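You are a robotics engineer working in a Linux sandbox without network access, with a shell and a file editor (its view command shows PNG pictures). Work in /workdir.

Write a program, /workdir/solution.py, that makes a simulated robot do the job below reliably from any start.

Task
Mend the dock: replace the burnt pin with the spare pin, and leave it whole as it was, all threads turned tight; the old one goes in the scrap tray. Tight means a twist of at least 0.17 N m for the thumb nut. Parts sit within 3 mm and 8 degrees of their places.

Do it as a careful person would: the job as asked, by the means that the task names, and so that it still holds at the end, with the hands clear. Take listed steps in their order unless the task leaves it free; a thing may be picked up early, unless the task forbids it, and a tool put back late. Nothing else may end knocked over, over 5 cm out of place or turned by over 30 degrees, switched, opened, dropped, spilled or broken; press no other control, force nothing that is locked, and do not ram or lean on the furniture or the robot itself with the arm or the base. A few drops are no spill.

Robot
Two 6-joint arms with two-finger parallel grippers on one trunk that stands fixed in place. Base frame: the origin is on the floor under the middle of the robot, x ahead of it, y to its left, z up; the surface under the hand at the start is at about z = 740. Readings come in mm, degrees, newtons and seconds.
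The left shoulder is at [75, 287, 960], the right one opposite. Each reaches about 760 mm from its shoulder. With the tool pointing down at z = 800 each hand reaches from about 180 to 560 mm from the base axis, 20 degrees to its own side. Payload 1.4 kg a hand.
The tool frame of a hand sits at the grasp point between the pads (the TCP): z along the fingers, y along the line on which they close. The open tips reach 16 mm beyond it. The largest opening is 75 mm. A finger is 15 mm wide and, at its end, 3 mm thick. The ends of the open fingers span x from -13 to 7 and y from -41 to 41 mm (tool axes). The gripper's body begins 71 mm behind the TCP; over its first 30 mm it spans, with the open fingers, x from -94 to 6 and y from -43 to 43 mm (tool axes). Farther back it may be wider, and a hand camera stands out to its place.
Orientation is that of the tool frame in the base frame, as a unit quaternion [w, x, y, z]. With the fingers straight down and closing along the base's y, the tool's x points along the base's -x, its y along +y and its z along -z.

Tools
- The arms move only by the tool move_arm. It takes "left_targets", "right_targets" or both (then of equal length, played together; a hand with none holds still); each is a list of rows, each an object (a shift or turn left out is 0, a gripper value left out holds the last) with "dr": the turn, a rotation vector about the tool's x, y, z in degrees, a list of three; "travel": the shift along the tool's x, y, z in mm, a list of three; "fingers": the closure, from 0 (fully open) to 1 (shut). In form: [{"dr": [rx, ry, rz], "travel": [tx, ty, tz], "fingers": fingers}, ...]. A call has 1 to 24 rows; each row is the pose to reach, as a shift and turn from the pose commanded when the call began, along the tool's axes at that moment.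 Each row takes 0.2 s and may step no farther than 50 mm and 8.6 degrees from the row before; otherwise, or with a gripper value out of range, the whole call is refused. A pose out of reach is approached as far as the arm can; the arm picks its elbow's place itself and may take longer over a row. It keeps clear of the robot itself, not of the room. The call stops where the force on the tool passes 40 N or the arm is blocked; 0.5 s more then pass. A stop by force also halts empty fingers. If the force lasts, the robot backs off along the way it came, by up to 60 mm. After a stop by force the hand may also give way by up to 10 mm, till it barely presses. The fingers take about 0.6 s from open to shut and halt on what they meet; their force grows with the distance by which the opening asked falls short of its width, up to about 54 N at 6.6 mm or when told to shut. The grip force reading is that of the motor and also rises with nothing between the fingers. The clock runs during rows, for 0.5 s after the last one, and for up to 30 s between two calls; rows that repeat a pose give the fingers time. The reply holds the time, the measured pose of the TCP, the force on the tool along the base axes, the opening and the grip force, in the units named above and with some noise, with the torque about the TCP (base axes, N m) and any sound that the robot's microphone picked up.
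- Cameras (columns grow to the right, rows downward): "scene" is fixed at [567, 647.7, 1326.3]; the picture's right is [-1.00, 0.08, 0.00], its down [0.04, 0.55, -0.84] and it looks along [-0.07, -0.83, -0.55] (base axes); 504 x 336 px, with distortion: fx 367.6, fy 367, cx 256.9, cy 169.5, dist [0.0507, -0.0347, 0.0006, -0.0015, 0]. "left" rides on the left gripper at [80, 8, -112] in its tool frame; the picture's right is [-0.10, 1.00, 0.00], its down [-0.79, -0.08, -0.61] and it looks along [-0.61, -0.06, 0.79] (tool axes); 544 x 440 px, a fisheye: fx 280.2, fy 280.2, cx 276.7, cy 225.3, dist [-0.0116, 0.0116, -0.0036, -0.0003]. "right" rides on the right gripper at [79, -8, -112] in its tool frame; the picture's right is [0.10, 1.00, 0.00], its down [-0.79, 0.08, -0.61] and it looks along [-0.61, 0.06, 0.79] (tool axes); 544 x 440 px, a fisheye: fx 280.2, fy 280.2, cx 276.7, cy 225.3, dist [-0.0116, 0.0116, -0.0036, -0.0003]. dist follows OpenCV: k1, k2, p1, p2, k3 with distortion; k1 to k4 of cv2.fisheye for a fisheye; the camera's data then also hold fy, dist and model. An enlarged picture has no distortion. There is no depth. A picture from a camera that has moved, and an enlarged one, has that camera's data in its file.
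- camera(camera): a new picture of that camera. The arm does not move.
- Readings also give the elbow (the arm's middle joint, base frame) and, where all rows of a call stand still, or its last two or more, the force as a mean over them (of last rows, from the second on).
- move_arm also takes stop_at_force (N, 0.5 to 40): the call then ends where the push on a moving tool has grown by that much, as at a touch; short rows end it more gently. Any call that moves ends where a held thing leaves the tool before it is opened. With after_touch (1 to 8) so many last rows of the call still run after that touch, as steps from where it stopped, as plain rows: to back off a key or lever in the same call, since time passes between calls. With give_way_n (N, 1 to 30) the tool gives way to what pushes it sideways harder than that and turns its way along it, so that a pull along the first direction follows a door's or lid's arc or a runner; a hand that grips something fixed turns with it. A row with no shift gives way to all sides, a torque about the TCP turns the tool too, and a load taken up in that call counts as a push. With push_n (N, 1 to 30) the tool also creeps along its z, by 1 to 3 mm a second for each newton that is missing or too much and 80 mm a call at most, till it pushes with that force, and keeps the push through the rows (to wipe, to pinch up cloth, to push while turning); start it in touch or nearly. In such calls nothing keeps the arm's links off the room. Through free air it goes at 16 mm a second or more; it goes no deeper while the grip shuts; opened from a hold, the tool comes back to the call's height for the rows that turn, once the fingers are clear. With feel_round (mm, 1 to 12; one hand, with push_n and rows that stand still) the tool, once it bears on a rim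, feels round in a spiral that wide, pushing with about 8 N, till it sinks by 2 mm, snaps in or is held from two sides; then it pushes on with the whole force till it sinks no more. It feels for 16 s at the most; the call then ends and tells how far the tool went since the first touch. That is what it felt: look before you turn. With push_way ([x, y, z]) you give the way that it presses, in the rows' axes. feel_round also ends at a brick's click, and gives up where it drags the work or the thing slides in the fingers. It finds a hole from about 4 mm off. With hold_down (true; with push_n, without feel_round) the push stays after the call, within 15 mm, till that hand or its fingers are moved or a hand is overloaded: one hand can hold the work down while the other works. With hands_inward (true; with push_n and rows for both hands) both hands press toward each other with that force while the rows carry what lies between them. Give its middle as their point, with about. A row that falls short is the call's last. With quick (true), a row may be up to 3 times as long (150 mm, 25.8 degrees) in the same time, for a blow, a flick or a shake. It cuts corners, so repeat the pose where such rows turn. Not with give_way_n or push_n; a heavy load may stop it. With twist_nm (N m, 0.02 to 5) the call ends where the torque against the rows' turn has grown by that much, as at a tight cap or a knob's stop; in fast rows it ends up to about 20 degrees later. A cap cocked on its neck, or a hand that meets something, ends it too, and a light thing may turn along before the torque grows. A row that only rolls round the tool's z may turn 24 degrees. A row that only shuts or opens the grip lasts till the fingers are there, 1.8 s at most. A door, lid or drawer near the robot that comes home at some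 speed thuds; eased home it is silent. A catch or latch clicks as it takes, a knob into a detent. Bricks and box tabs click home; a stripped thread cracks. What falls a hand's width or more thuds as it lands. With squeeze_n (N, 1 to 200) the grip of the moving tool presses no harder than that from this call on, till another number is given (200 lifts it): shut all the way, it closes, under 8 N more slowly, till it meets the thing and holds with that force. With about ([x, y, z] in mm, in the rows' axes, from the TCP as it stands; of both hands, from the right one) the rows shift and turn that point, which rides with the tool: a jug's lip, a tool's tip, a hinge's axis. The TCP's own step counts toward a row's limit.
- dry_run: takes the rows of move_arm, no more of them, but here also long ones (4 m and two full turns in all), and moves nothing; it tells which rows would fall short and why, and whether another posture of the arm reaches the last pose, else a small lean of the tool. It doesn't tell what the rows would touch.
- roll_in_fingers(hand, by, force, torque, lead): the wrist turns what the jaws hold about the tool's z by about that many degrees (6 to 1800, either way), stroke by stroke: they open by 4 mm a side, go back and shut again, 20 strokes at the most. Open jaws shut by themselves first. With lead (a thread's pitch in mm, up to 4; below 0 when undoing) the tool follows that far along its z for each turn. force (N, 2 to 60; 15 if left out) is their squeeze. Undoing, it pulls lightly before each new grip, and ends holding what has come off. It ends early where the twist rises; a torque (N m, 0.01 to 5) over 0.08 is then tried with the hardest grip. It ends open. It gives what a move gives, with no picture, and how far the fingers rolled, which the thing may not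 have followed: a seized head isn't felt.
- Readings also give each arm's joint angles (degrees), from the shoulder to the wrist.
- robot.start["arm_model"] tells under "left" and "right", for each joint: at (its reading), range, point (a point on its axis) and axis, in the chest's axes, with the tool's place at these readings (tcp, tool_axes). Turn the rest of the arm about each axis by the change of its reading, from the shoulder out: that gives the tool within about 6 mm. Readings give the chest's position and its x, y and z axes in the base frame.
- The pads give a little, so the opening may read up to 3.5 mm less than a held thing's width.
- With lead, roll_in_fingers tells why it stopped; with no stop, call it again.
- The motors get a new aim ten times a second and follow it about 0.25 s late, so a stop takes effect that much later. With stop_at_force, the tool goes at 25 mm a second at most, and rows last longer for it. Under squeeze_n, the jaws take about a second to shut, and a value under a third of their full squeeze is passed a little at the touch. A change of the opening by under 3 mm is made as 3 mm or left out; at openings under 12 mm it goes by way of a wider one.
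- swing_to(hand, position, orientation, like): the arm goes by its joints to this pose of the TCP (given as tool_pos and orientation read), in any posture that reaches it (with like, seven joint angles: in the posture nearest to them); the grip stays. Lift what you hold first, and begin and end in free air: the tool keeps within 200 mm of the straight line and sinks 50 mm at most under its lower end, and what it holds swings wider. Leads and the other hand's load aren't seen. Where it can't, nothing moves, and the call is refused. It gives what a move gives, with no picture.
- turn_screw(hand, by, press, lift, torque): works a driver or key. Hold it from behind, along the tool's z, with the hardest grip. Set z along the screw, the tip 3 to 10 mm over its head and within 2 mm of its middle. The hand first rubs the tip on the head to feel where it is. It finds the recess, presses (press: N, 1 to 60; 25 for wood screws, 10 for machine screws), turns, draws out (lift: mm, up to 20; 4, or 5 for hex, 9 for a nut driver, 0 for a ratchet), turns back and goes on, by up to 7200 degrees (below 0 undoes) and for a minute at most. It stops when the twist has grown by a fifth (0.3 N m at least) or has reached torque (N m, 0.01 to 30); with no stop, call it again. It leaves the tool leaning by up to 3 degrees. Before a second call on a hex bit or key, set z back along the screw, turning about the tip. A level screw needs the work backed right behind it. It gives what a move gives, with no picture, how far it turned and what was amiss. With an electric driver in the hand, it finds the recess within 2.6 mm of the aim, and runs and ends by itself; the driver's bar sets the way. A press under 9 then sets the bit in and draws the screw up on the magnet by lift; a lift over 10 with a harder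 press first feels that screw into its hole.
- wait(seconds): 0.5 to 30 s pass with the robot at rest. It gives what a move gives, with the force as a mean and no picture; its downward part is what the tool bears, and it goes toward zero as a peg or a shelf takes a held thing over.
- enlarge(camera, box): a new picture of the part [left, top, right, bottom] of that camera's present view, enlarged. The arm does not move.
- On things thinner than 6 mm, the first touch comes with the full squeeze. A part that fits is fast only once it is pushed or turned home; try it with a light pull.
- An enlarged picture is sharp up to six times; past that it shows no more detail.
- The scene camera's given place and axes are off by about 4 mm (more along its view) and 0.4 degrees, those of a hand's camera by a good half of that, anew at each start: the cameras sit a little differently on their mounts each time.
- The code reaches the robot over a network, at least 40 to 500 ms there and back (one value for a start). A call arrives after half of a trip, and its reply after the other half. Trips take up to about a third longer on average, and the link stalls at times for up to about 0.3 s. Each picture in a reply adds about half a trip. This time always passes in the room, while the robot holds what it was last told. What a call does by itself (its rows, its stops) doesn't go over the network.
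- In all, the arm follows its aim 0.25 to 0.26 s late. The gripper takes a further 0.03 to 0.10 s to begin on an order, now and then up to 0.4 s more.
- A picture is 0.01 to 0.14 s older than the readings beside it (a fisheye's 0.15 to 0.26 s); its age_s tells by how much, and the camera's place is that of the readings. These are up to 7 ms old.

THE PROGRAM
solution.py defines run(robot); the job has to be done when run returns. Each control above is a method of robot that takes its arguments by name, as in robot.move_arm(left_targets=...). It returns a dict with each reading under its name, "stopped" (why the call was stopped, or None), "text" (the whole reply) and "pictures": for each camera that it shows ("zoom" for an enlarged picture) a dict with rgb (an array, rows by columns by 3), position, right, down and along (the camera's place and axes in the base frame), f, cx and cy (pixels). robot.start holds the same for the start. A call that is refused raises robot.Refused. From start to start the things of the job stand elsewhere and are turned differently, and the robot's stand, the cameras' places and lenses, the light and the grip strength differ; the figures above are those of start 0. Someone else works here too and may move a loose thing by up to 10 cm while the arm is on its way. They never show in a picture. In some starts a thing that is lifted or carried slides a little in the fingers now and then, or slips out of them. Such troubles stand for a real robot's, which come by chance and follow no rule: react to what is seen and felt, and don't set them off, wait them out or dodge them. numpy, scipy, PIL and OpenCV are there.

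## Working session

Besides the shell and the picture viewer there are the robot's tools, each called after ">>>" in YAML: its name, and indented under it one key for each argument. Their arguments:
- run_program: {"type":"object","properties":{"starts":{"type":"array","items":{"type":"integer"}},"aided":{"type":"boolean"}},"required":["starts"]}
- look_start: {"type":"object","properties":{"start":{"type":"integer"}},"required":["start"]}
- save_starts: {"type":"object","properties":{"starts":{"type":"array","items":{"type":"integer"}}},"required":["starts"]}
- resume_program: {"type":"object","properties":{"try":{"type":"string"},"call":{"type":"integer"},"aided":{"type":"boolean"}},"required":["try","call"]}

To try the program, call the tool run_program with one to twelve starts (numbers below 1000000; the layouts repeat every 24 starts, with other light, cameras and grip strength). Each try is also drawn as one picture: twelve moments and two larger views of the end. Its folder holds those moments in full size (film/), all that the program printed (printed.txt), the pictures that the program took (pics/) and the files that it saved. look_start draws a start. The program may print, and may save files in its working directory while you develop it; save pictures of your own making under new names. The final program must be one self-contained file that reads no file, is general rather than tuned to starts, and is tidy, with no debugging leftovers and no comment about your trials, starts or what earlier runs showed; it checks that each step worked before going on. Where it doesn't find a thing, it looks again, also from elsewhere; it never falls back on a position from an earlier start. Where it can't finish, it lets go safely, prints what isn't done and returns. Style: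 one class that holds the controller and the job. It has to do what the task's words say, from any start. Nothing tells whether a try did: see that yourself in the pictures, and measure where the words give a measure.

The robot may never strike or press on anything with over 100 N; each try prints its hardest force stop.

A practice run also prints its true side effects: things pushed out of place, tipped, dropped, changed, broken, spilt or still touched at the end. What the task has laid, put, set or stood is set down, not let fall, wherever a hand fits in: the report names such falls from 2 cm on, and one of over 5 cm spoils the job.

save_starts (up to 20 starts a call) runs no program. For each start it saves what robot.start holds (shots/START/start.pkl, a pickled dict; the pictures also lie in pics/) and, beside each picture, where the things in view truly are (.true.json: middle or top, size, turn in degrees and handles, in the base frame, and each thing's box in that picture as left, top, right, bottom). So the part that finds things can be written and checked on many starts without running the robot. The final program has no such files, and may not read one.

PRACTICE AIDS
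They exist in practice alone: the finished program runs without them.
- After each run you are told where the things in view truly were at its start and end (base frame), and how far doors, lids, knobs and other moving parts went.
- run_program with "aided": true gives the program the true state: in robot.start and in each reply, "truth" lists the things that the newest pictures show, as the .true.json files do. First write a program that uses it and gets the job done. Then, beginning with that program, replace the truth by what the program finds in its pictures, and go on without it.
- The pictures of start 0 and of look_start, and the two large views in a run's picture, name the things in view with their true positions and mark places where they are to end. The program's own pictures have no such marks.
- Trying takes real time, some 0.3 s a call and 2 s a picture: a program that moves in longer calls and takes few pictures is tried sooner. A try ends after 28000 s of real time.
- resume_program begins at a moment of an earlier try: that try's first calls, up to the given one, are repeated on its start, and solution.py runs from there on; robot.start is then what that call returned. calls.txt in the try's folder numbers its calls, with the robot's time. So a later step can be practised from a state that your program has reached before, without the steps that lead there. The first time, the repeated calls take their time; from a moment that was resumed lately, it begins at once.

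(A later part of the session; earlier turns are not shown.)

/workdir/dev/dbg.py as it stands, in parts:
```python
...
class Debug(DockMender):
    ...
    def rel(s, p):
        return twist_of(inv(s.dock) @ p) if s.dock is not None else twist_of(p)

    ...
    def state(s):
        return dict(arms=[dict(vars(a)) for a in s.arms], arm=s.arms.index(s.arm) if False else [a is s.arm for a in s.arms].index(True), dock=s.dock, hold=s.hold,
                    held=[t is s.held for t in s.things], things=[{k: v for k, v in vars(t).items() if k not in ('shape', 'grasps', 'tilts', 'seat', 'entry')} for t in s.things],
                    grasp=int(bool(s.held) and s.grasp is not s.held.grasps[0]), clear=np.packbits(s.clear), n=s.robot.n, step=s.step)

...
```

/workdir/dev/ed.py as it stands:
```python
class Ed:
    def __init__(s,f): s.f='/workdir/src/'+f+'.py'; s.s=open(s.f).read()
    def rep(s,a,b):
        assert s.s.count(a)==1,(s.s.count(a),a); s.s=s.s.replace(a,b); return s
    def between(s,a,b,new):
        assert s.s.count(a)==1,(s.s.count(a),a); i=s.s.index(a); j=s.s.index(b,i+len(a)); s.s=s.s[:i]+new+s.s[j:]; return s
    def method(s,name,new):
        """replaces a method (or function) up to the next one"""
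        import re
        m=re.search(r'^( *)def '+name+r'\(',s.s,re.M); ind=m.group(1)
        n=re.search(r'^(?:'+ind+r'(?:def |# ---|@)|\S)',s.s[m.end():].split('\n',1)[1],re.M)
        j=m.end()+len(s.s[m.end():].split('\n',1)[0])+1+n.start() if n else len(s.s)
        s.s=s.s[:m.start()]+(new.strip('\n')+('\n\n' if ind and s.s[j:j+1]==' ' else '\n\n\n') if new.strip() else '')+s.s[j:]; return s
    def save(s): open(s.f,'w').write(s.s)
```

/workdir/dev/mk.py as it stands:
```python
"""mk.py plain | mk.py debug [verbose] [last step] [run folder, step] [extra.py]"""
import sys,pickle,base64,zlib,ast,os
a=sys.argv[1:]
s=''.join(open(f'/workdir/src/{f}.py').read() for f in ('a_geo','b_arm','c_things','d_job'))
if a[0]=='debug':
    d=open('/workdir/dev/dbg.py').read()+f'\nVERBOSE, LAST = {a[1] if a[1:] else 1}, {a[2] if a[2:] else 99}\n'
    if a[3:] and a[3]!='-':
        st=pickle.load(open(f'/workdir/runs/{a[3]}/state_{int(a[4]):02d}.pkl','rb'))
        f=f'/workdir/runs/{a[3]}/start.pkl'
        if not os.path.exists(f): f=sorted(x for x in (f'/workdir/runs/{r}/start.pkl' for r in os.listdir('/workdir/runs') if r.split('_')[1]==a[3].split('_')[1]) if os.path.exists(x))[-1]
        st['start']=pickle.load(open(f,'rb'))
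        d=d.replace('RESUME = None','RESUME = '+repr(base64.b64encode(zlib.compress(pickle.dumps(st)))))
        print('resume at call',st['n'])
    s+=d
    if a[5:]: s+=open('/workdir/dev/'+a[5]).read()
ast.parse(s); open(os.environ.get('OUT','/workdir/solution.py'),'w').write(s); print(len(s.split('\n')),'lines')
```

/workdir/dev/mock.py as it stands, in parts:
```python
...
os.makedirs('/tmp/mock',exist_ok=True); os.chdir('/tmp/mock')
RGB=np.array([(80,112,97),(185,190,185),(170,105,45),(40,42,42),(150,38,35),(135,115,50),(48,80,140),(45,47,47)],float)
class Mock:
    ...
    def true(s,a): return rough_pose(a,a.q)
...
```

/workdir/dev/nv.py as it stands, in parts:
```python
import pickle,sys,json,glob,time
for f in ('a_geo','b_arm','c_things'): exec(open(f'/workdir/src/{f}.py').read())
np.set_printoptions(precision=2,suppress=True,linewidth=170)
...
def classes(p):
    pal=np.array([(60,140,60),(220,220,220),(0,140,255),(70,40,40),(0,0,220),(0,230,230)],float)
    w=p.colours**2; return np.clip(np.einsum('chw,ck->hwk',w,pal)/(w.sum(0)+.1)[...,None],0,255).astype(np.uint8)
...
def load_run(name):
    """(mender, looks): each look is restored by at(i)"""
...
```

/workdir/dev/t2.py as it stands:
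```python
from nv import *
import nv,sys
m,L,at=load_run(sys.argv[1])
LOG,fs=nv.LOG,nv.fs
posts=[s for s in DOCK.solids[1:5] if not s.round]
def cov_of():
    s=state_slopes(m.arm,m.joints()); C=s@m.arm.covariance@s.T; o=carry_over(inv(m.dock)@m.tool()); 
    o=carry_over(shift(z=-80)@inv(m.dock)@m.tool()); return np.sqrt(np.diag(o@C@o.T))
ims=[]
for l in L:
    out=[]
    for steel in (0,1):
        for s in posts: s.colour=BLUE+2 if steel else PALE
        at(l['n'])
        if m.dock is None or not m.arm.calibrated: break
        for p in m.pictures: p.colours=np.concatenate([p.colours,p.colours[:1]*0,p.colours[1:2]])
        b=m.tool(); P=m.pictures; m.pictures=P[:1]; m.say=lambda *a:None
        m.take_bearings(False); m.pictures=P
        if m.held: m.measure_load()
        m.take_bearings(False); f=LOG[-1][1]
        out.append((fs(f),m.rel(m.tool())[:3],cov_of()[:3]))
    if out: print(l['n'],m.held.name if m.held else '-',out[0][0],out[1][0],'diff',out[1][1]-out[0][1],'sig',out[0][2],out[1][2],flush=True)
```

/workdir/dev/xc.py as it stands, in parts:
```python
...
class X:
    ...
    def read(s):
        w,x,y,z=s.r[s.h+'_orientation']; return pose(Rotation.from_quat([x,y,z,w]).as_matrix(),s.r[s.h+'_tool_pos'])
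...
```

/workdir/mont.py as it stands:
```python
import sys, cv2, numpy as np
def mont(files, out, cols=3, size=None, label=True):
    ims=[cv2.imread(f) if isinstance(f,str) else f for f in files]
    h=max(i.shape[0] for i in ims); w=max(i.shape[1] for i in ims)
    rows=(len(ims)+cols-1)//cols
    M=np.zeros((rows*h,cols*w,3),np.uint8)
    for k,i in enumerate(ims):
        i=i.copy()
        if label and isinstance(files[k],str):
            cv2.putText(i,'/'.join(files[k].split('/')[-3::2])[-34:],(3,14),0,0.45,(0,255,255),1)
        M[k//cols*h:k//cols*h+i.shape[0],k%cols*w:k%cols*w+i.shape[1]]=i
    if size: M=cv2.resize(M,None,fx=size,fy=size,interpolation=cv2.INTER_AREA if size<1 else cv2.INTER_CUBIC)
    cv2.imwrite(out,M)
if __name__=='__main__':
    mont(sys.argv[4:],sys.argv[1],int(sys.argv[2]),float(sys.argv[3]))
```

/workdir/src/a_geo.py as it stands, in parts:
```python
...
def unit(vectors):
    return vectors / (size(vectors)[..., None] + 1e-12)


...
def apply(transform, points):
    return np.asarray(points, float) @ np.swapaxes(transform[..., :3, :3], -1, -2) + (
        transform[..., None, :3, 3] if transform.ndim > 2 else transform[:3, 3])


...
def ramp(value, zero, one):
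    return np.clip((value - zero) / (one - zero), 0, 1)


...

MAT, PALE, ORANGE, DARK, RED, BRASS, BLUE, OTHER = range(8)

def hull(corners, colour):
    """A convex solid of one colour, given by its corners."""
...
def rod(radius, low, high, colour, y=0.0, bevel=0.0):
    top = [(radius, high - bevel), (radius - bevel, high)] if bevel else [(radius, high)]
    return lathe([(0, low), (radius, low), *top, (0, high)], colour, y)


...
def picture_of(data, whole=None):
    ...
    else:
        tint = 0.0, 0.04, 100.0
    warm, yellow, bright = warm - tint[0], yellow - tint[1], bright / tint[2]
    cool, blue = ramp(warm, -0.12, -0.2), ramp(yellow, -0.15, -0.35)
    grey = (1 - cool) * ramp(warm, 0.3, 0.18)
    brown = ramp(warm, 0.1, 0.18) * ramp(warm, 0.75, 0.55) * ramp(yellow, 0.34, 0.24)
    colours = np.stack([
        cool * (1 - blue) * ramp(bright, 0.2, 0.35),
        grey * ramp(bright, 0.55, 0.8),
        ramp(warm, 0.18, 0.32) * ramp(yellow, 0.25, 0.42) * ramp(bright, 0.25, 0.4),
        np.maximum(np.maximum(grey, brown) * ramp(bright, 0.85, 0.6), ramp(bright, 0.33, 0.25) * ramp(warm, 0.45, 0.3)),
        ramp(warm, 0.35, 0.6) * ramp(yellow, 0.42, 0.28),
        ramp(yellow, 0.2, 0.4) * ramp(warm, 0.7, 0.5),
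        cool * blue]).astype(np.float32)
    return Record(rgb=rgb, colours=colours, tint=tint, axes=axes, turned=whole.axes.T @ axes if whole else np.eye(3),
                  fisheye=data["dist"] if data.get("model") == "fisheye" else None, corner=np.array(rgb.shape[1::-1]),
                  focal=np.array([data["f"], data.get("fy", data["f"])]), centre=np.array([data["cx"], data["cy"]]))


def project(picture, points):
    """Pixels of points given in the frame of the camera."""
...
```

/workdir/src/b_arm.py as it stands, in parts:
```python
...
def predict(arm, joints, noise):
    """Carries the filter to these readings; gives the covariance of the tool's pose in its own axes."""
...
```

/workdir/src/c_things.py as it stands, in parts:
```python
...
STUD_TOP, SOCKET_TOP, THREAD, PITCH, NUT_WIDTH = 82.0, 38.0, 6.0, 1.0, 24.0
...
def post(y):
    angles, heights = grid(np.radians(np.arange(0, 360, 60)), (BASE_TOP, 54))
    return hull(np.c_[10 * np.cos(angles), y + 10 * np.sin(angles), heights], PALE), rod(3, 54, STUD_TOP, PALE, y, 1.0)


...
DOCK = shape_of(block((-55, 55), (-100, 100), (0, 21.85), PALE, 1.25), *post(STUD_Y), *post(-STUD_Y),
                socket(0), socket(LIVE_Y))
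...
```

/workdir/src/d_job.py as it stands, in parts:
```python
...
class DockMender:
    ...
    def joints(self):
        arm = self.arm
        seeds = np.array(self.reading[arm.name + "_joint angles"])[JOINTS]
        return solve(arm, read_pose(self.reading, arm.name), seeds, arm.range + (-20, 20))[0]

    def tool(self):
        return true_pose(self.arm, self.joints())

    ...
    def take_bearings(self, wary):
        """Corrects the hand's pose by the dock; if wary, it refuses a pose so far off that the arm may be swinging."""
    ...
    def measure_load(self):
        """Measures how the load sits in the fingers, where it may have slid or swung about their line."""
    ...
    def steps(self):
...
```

View /tmp/a.png

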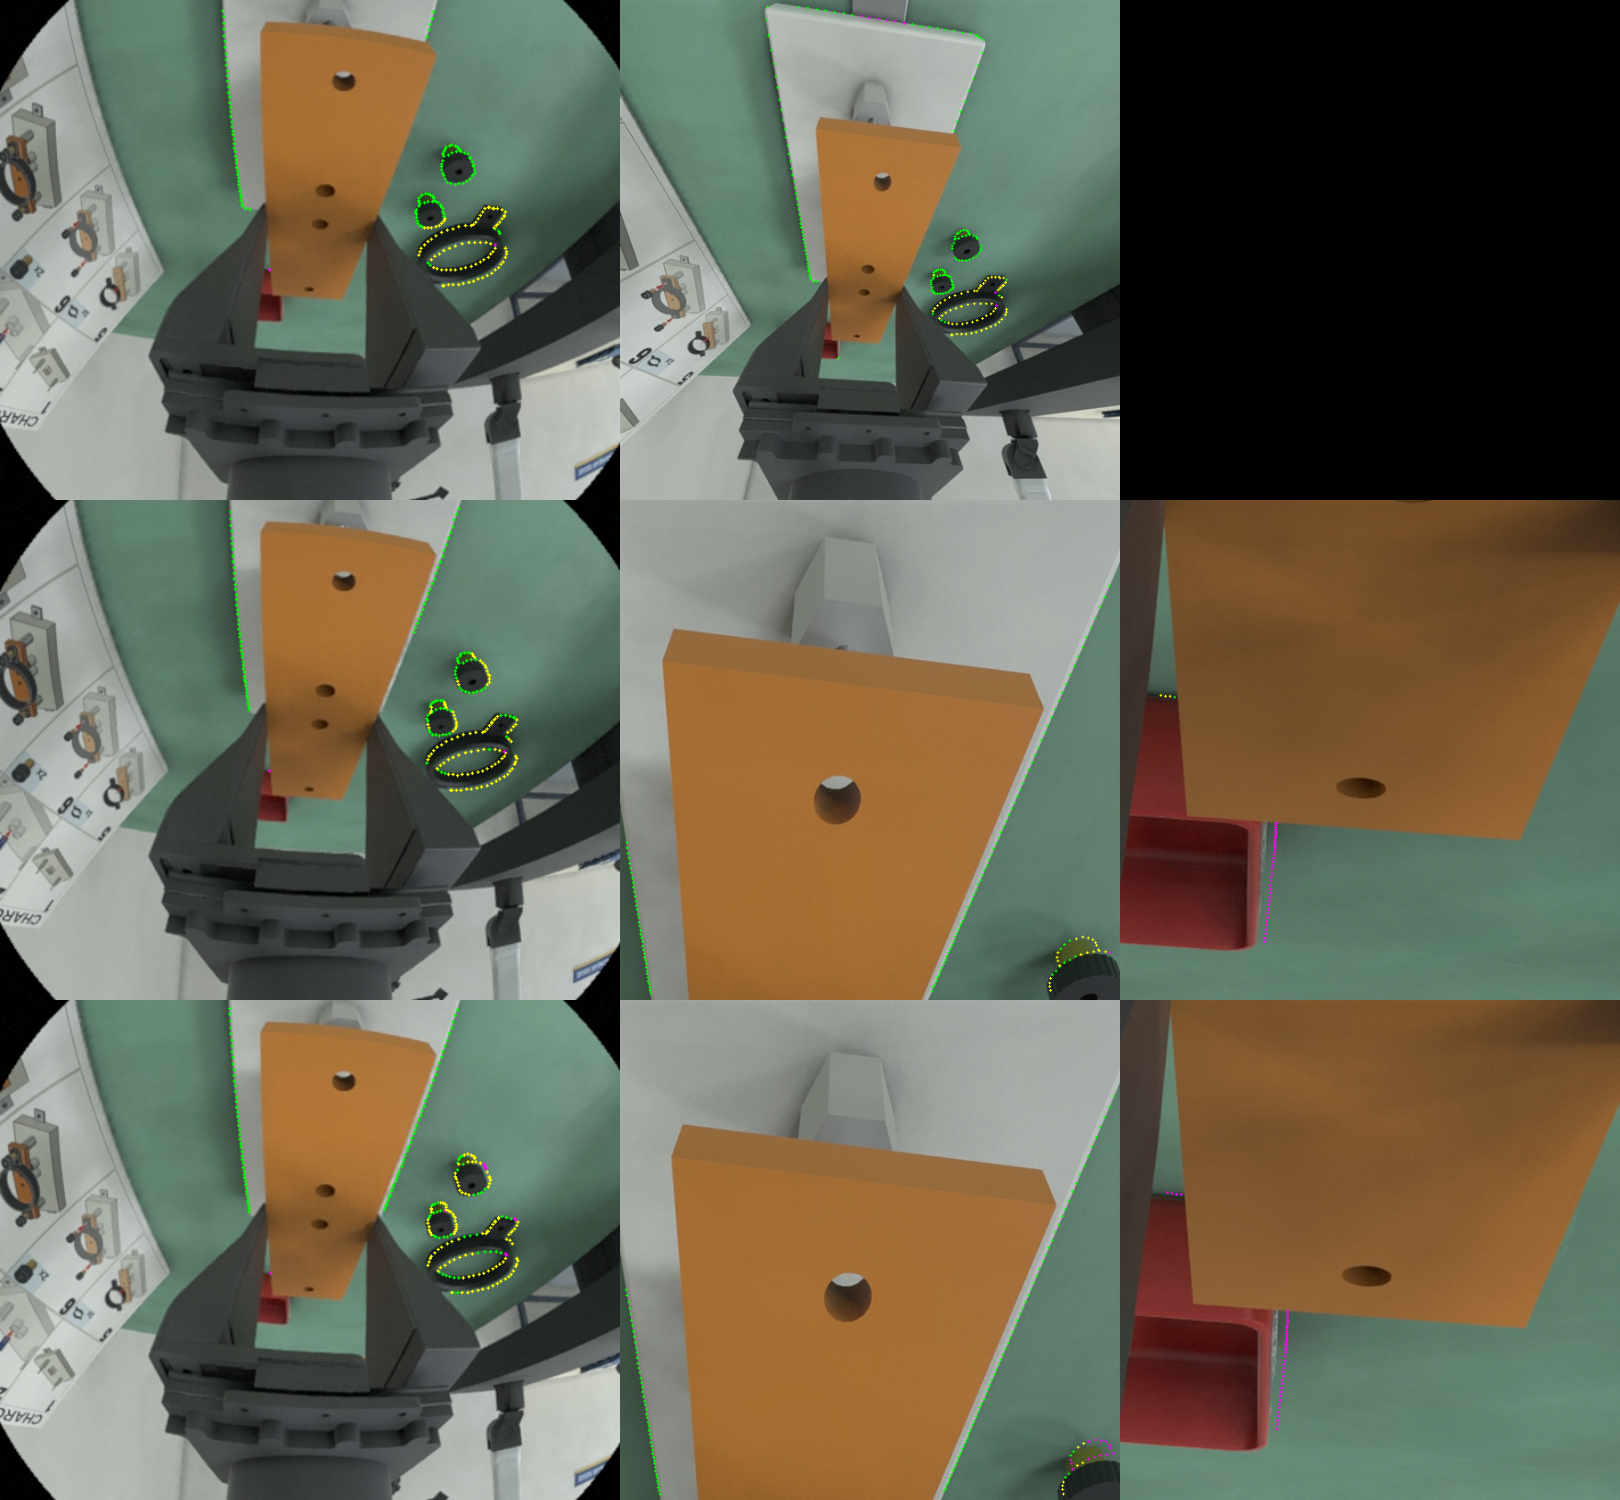

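```bash
cd /workdir/dev; export OMP_NUM_THREADS=1; cp -r ../src /tmp/src_bak1; python3 - <<'E'
from ed import Ed
e=Ed('a_geo')
e.rep("""    return Record(picture=picture, points=points[keep], across=across[keep] @ placed[:3, :3],
""","""    return Record(picture=picture, points=points[keep], along=tangents[keep], across=across[keep] @ placed[:3, :3],
""")
e.rep("""    normal = unit(project(picture, apply(placed, edges.points + edges.across)) - at)
""","""    along, across = (project(picture, apply(placed, edges.points + 0.01 * way)) - at for way in (edges.along, edges.across))
    along = unit(along)
    normal = unit(across - along * (across * along).sum(1, keepdims=True))
""")
e.rep("""    line, along = at[:, None] + normal[:, None] * steps[:, None], normal[:, None, ::-1] * (1, -1)
""","""    line = at[:, None] + normal[:, None] * steps[:, None]
""")
e.rep("(line + along * k)","(line + along[:, None] * k)")
e.save()
E
python3 t2.py 019_start27 | awk '$1>=249 && $1<=410'
```

```text
249 spare pin 0.91/369 0.91/447 diff [ 0.    0.08 -0.02] sig [0.09 0.28 0.13] [0.06 0.14 0.12]
256 spare pin 0.82/393 0.82/455 diff [-0.12 -0.   -0.01] sig [0.05 0.1  0.11] [0.06 0.1  0.1 ]
264 spare pin 0.83/410 0.84/473 diff [-0.03  0.01 -0.01] sig [0.08 0.1  0.11] [0.06 0.09 0.1 ]
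275 - 0.84/386 0.84/503 diff [-0.04  0.01 -0.  ] sig [0.09 0.1  0.13] [0.06 0.09 0.12]
279 - 0.00/0 0.00/0 diff [0. 0. 0.] sig [2.81 2.36 2.36] [2.81 2.36 2.36]
289 bridge 0.92/122 0.88/162 diff [-0.75 -0.2   0.03] sig [0.42 0.25 0.29] [0.22 0.21 0.3 ]
297 bridge 0.98/178 0.92/244 diff [-0.51 -0.36  0.04] sig [0.45 0.97 0.12] [0.15 0.1  0.11]
306 bridge 0.99/203 0.97/264 diff [-0.41 -2.02  0.01] sig [0.47 1.03 0.1 ] [0.17 0.1  0.1 ]
315 bridge 0.98/182 0.79/233 diff [-0.27  2.19  0.03] sig [0.49 1.01 0.11] [0.13 0.09 0.1 ]
333 bridge 0.79/95 0.69/121 diff [-0.01 -1.63 -0.1 ] sig [0.49 1.   0.35] [0.27 0.29 0.32]
340 bridge 0.98/184 0.85/202 diff [-0.3  -0.7   0.02] sig [0.51 1.1  0.13] [0.28 0.17 0.12]
349 bridge 0.98/170 0.82/184 diff [ 0.07 -0.26 -0.01] sig [0.52 1.03 0.12] [0.31 0.18 0.12]
368 bridge 0.73/94 0.70/113 diff [-0.24 -0.7  -0.03] sig [0.51 0.64 0.39] [0.37 0.47 0.38]
375 bridge 0.97/114 0.77/150 diff [-0.48 -0.76 -0.03] sig [0.55 1.14 0.31] [0.23 0.26 0.3 ]
389 - 0.88/257 0.86/258 diff [0.   0.08 0.02] sig [0.1  0.39 0.14] [0.1  0.2  0.14]
393 - 0.76/54 0.78/67 diff [ 0.55  0.13 -0.34] sig [1.19 0.29 0.88] [1.08 0.28 0.82]
403 ring 0.88/240 0.88/240 diff [0. 0. 0.] sig [0.25 0.13 0.3 ] [0.25 0.13 0.3 ]
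410 ring 0.91/243 0.91/242 diff [-0.  0.  0.] sig [0.24 0.18 0.2 ] [0.24 0.18 0.2 ]
```

```bash
cd /workdir/dev; export OMP_NUM_THREADS=1; cat > t4.py <<'E'
from nv import *
import nv,sys
m,L,at=load_run(sys.argv[1])
LOG,fs=nv.LOG,nv.fs
m.say=lambda *a:None
posts=[s for s in DOCK.solids[1:5] if not s.round]
def go(n,carry=None):
    at(n)
    if carry: vars(m.arm).update(carry)
    for p in m.pictures: p.colours=np.concatenate([p.colours,p.colours[:1]*0,p.colours[1:2]])
    P=m.pictures; m.pictures=P[:1]
    m.take_bearings(False); m.pictures=P
    if m.held: m.measure_load()
    m.take_bearings(False)
    return dict(vars(m.arm))
ns=list(map(int,sys.argv[2:]))
for steel in (0,1):
    for s in posts: s.colour=BLUE+2 if steel else PALE
    c=None
    for n in ns:
        c=go(n,c); print(steel,n,fs(LOG[-1][1]),m.rel(m.tool()@m.hold))
for n in ns:
    res=[]
    for dy in np.arange(-6,6.1,1):
        at(n); a=dict(vars(m.arm)); predict(m.arm,m.joints(),0); st=m.arm.state.copy(); st[10]+=dy
        go(n,dict(state=st)); res.append((round(LOG[-1][1].share,2),round(m.rel(m.tool()@m.hold)[1],1)))
    print(n,sorted(set(res),reverse=True)[:6],flush=True)
E
python3 t4.py 019_start27 289 297 306 315 333 340 349 368 375 | sed 's/np.float64//g'
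```

```text
0 289 0.92/122 [-3.44 -0.68 99.14 -1.15  1.1   0.16]
0 297 0.98/178 [ 1.52  0.97 88.69  0.34  0.16  0.15]
0 306 0.99/202 [ 0.8  -1.04 88.26 -0.09 -0.39 -0.19]
0 315 0.98/179 [ 0.12 -2.23 87.56  0.16 -0.33  0.21]
0 333 0.98/129 [ -3.57  -2.88 103.77   2.36   0.12  -0.71]
0 340 0.98/181 [ 0.4  -3.11 87.01  0.13  0.07  0.01]
0 349 0.98/165 [-0.75 -4.96 88.46 -0.05 -0.75  0.04]
0 368 0.96/120 [  0.86 -10.06 108.39  -3.24  -1.46  -0.23]
0 375 0.97/114 [-1.17 -7.08 86.72 -0.1  -0.18  0.16]
1 289 0.88/162 [-4.06 -0.85 99.18 -1.06  0.7   0.13]
1 297 0.92/244 [ 1.04  0.6  88.77  0.38 -0.16  0.15]
1 306 0.97/263 [ 0.43 -1.78 88.3  -0.07 -0.64 -0.18]
1 315 0.99/240 [-0.24 -2.92 87.6   0.17 -0.58  0.21]
1 333 0.90/155 [ -4.03  -2.89 103.75   2.36  -0.15  -0.72]
1 340 0.95/208 [-0.02 -3.29 87.06  0.13 -0.21  0.01]
1 349 0.96/190 [-1.13 -4.48 88.49 -0.04 -1.    0.04]
1 368 0.91/132 [  0.33  -9.96 108.41  -3.29  -1.75  -0.25]
1 375 0.92/151 [-1.52 -6.46 86.71 -0.15 -0.43  0.15]
289 [(0.88, (-0.8)), (0.88, (-0.9))]
297 [(0.92, (0.6)), (0.88, (-1.2)), (0.88, (-1.5)), (0.87, (-1.5)), (0.76, (4.6)), (0.76, (4.3))]
306 [(0.97, (-1.8)), (0.9, (-5.0)), (0.9, (-5.1)), (0.88, (-4.7)), (0.85, (1.7)), (0.81, (2.3))]
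315 [(0.99, (-2.9)), (0.8, (2.7)), (0.79, (2.7)), (0.76, (9.0)), (0.7, (7.7))]
333 [(0.9, (-2.7)), (0.9, (-2.8)), (0.9, (-2.9)), (0.9, (-3.0)), (0.89, (-2.6)), (0.77, (5.8))]
340 [(0.96, (-3.3)), (0.86, (-0.2)), (0.85, (2.6)), (0.83, (1.2)), (0.82, (3.4)), (0.82, (1.2))]
349 [(0.96, (-4.5)), (0.84, (0.8)), (0.83, (-0.2)), (0.82, (0.1)), (0.82, (-0.4)), (0.81, (0.6))]
368 [(0.91, (-9.9)), (0.72, (-4.1)), (0.71, (-4.3)), (0.7, (1.6)), (0.69, (4.0)), (0.69, (-3.5))]
375 [(0.91, (-6.5)), (0.91, (-6.6)), (0.79, (-2.4)), (0.78, (-1.0)), (0.78, (-1.1)), (0.77, (-0.2))]
```

```bash
cd /workdir/dev; export OMP_NUM_THREADS=1; python3 - <<'E'
from ed import Ed
e=Ed('a_geo')
e.rep("MAT, PALE, ORANGE, DARK, RED, BRASS, BLUE, OTHER = range(8)","MAT, PALE, STEEL, ORANGE, DARK, RED, BRASS, BLUE, OTHER = range(9)")
e.rep("""        grey * ramp(bright, 0.55, 0.8),
""","""        grey * ramp(bright, 0.55, 0.8),
        grey * ramp(bright, 0.55, 0.8),
""")
e.save()
e=Ed('c_things')
e.rep("""    return hull(np.c_[10 * np.cos(angles), y + 10 * np.sin(angles), heights], PALE), rod(3, 54, STUD_TOP, PALE, y, 1.0)
""","""    hexagon = hull(np.c_[10 * np.cos(angles), y + 10 * np.sin(angles), heights], STEEL)
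    return hexagon, rod(3, 54, STUD_TOP, STEEL, y, 1.0)
""")
e.save()
s=open('mock.py').read().replace("(185,190,185),","(185,190,185),(150,152,150),"); open('mock.py','w').write(s)
s=open('nv.py').read().replace("pal=np.array([(60,140,60),(220,220,220),","pal=np.array([(60,140,60),(220,220,220),(220,220,220),").replace("(0,230,230)],float)","(0,230,230),(255,0,0)],float)"); open('nv.py','w').write(s)
E
ls ../shots; python3 - <<'E'
import json,glob
for i in range(12):
    f=glob.glob(f'/workdir/shots/{i}/pics/*scene.true.json')
    if not f: continue
    d=json.load(open(f[0])); d=d if isinstance(d,list) else d.get('things',d)
    print(i,[(t['name'],t.get('middle')) for t in d if t['name'] in('spare pin','spares board','scrap tray','insulating bridge')])
E
```

```text
0
1
10
11
2
3
4
5
6
7
8
9
0 [('spare pin', None), ('insulating bridge', None), ('spares board', None), ('scrap tray', None)]
1 [('spare pin', None), ('insulating bridge', None), ('scrap tray', None), ('spares board', None)]
2 [('spare pin', None), ('insulating bridge', None), ('spares board', None), ('scrap tray', None)]
3 [('spare pin', None), ('insulating bridge', None), ('scrap tray', None), ('spares board', None)]
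4 [('spare pin', None), ('insulating bridge', None), ('spares board', None), ('scrap tray', None)]
5 [('spare pin', None), ('insulating bridge', None), ('scrap tray', None), ('spares board', None)]
6 [('spare pin', None), ('insulating bridge', None), ('scrap tray', None), ('spares board', None)]
7 [('spare pin', None), ('insulating bridge', None), ('scrap tray', None), ('spares board', None)]
8 [('spare pin', None), ('insulating bridge', None), ('scrap tray', None), ('spares board', None)]
9 [('spare pin', None), ('insulating bridge', None), ('scrap tray', None), ('spares board', None)]
10 [('spare pin', None), ('insulating bridge', None), ('spares board', None), ('scrap tray', None)]
11 [('spare pin', None), ('insulating bridge', None), ('spares board', None), ('scrap tray', None)]
```

View /workdir/start0/pics/000_scene.png

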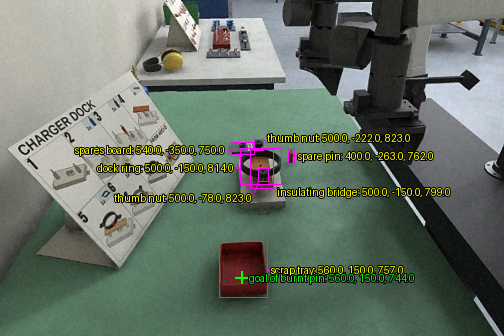

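```bash
cd /workdir/dev; export OMP_NUM_THREADS=1; python3 - <<'E'
import json,glob,cv2,numpy as np
d=json.load(open('/workdir/shots/0/pics/000_scene.true.json')); print(str(d)[:600])
for i in range(12):
    d=json.load(open(glob.glob(f'/workdir/shots/{i}/pics/*scene.true.json')[0])); d=d if isinstance(d,list) else d.get('things',d)
    print(i,[(t['name'][:8],[v for k,v in t.items() if 'middle' in k or 'pos' in k or 'top' in k][0]) for t in d if t['name'] in('spare pin','spares board','scrap tray','insulating bridge')])
ims=[cv2.imread(glob.glob(f'/workdir/shots/{i}/pics/*scene.png')[0]) for i in range(12)]
cv2.imwrite('/tmp/a.png',np.vstack([np.hstack(ims[i:i+3]) for i in range(0,12,3)]))
E
```

```text
{'time_s': 0.0, 'things': [{'name': 'spare pin', 'centre': [400.0, -263.0, 762.0], 'size': [14.0, 14.0, 44.0], 'yaw': 66.0, 'tilt': 0, 'foot_top_z': [740.0, 784.0], 'box': [288, 149, 294, 163]}, {'name': 'insulating bridge', 'centre': [500.0, -150.0, 799.0], 'size': [172.0, 48.0, 10.0], 'yaw': -90.0, 'tilt': 0, 'foot_top_z': [794.0, 804.0], 'box': [250, 149, 273, 188]}, {'name': 'dock ring', 'centre': [500.0, -150.0, 814.0], 'size': [168.0, 108.0, 19.0], 'yaw': -90.0, 'tilt': 0, 'foot_top_z': [804.0, 823.0], 'box': [240, 148, 281, 184]}, {'name': 'thumb nut', 'centre': [500.0, -78.0, 823.0], '
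0 [('spare pi', [740.0, 784.0]), ('insulati', [794.0, 804.0]), ('spares b', [740.0, 760.0]), ('scrap tr', [740.0, 775.0])]
1 [('spare pi', [740.0, 784.0]), ('insulati', [794.0, 804.0]), ('scrap tr', [740.0, 775.0]), ('spares b', [740.0, 760.0])]
2 [('spare pi', [740.0, 784.0]), ('insulati', [794.0, 804.0]), ('spares b', [740.0, 760.0]), ('scrap tr', [740.0, 775.0])]
3 [('spare pi', [740.0, 784.0]), ('insulati', [794.0, 804.0]), ('scrap tr', [740.0, 775.0]), ('spares b', [740.0, 760.0])]
4 [('spare pi', [740.0, 784.0]), ('insulati', [794.0, 804.0]), ('spares b', [740.0, 760.0]), ('scrap tr', [740.0, 775.0])]
5 [('spare pi', [740.0, 784.0]), ('insulati', [794.0, 804.0]), ('scrap tr', [740.0, 775.0]), ('spares b', [740.0, 760.0])]
6 [('spare pi', [740.0, 784.0]), ('insulati', [794.0, 804.0]), ('scrap tr', [740.0, 775.0]), ('spares b', [740.0, 760.0])]
7 [('spare pi', [748.0, 792.0]), ('insulati', [794.0, 804.0]), ('scrap tr', [740.0, 775.0]), ('spares b', [740.0, 760.0])]
8 [('spare pi', [740.0, 784.0]), ('insulati', [794.0, 804.0]), ('scrap tr', [740.0, 775.0]), ('spares b', [740.0, 760.0])]
9 [('spare pi', [740.0, 784.0]), ('insulati', [794.0, 804.0]), ('scrap tr', [740.0, 775.0]), ('spares b', [740.0, 760.0])]
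10 [('spare pi', [740.0, 784.0]), ('insulati', [794.0, 804.0]), ('spares b', [740.0, 760.0]), ('scrap tr', [740.0, 775.0])]
11 [('spare pi', [740.0, 784.0]), ('insulati', [794.0, 804.0]), ('spares b', [740.0, 760.0]), ('scrap tr', [740.0, 775.0])]
```

View /tmp/a.png

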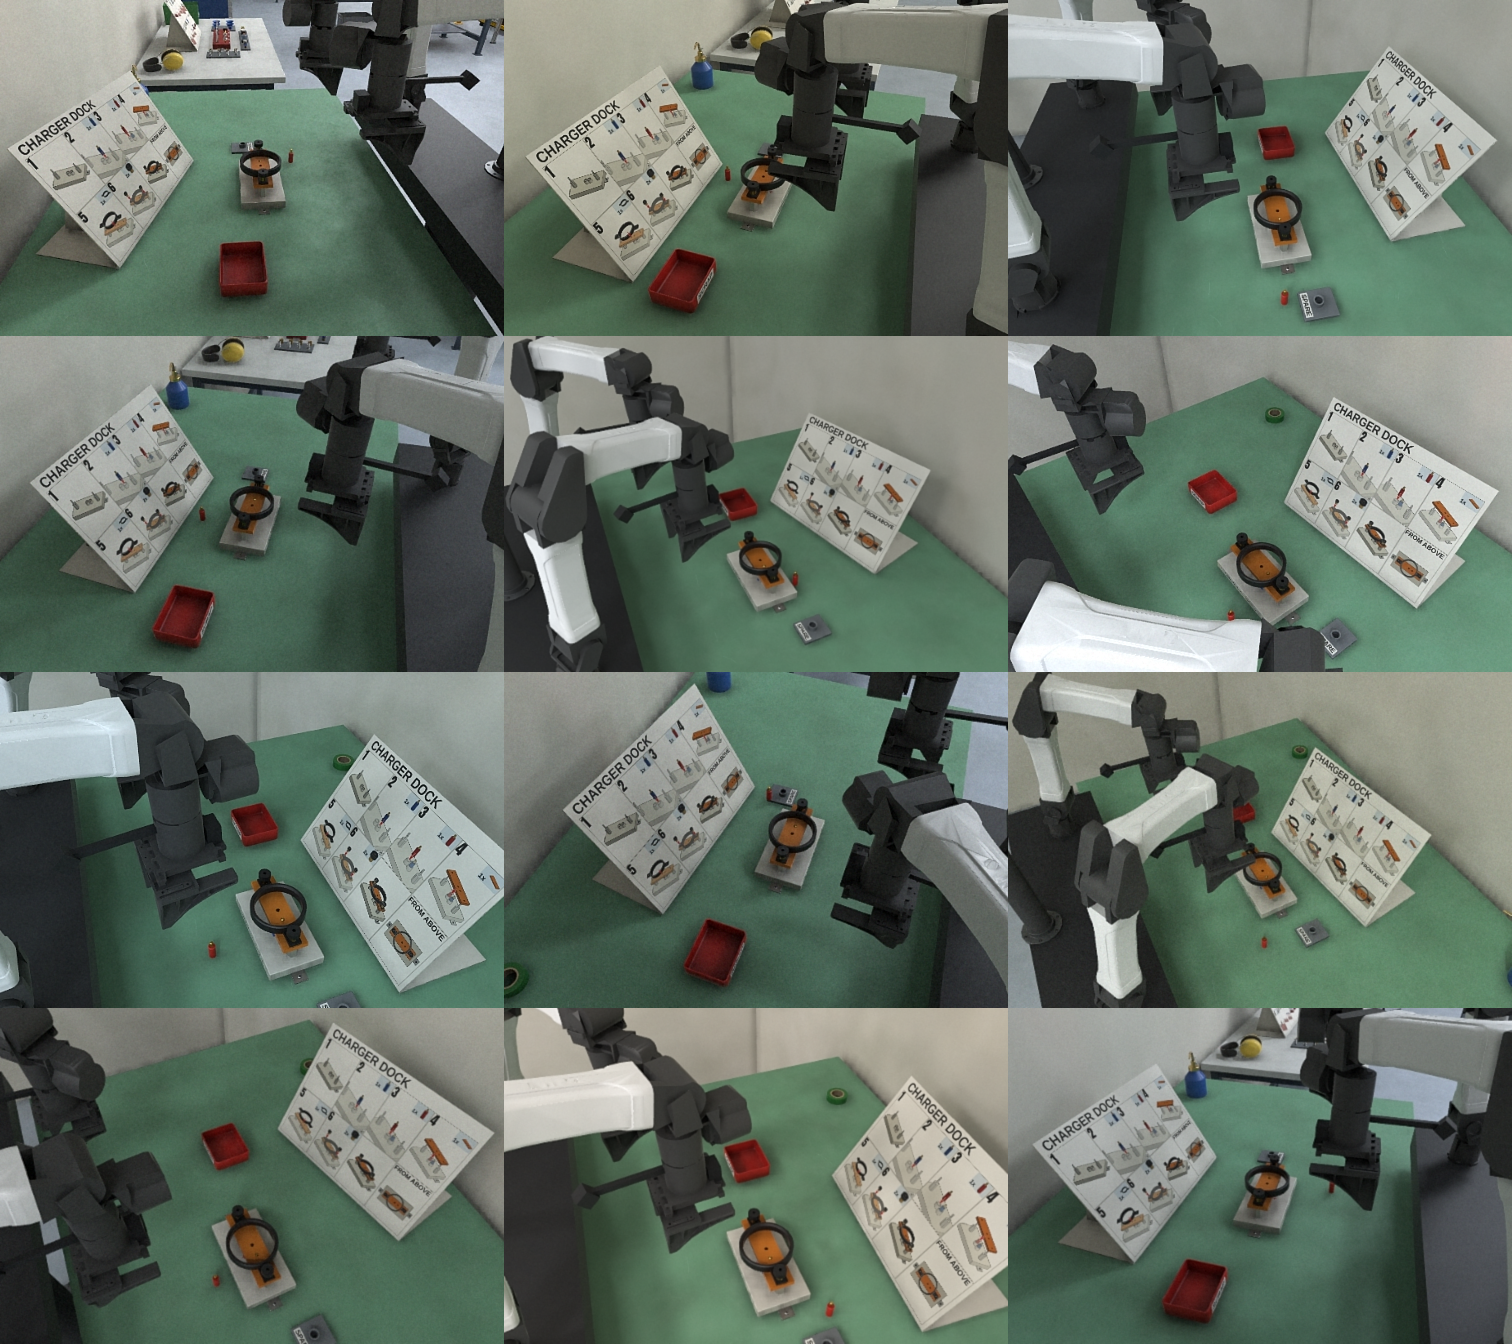

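```bash
cd /workdir/dev; export OMP_NUM_THREADS=1; python3 - <<'E'
import json,glob,cv2,numpy as np
from scipy.optimize import least_squares
np.set_printoptions(precision=0,suppress=True)
C={5:[(277,176),(410,271),(326,61),(489,132)],9:[(279,130),(398,232),(334,15),(487,92)],7:[(158,241),(247,107),(59,136),(192,13)],3:[(135,256),(213,144),(31,146),(151,50)],2:[(317,133),(385,240),(381,47),(498,125)]}
for i,c in C.items():
    j=json.load(open(glob.glob(f'/workdir/shots/{i}/pics/*scene.json')[0])); t=json.load(open(glob.glob(f'/workdir/shots/{i}/pics/*scene.true.json')[0]))['things']
    K=np.array([[j['f'],0,j['cx']],[0,j.get('fy',j['f']),j['cy']],[0,0,1]])
    u=cv2.undistortPoints(np.array(c,float)[:,None],K,np.array(j['dist']))[:,0]
    r=np.c_[u,np.ones(4)]@np.array([j['right'],j['down'],j['along']]); p=np.array(j['position'])
    at=lambda k,z:p+r[k]*(z-p[2])/r[k,2]
    a,b=at(0,741),at(1,741)
    z=least_squares(lambda z:(at(3,z[0])-at(2,z[0])-(b-a))[:2],[900]).x[0]
    print(i,a,b,at(2,z),at(3,z),[(x['name'],x['centre']) for x in t if x['name'] in('spare pin','insulating bridge')])
for i in range(12):
    t=json.load(open(glob.glob(f'/workdir/shots/{i}/pics/*scene.true.json')[0]))['things']
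    d={x['name']:np.array(x['centre']) for x in t}; print(i,d['insulating bridge'],d['spare pin']-d['insulating bridge'])
E
```

```text
5 [677. -12. 741.] [ 736. -403.  741.] [857.  37. 994.] [ 946. -347.  994.] [('spare pin', [392.0, -189.0, 762.0]), ('insulating bridge', [500.0, -150.0, 799.0])]
9 [748.  37. 741.] [ 859. -342.  741.] [940. 144. 965.] [1094. -216.  965.] [('spare pin', [458.0, -272.0, 762.0]), ('insulating bridge', [550.0, -250.0, 799.0])]
7 [705.   2. 741.] [ 666. -434.  741.] [882. -42. 965.] [ 815. -473.  965.] [('spare pin', [601.0, -380.0, 770.0]), ('insulating bridge', [500.0, -250.0, 799.0])]
3 [694. 115. 741.] [ 654. -292.  741.] [ 841.  102. 1003.] [ 800. -306. 1003.] [('spare pin', [627.0, -136.0, 762.0]), ('insulating bridge', [500.0, -150.0, 799.0])]
2 [727. 191. 741.] [ 754. -227.  741.] [920. 273. 963.] [ 997. -136.  963.] [('spare pin', [476.0, -332.0, 762.0]), ('insulating bridge', [500.0, -150.0, 799.0])]Traceback (most recent call last):
  File "<stdin>", line 16, in <module>
KeyError: 'centre'
```

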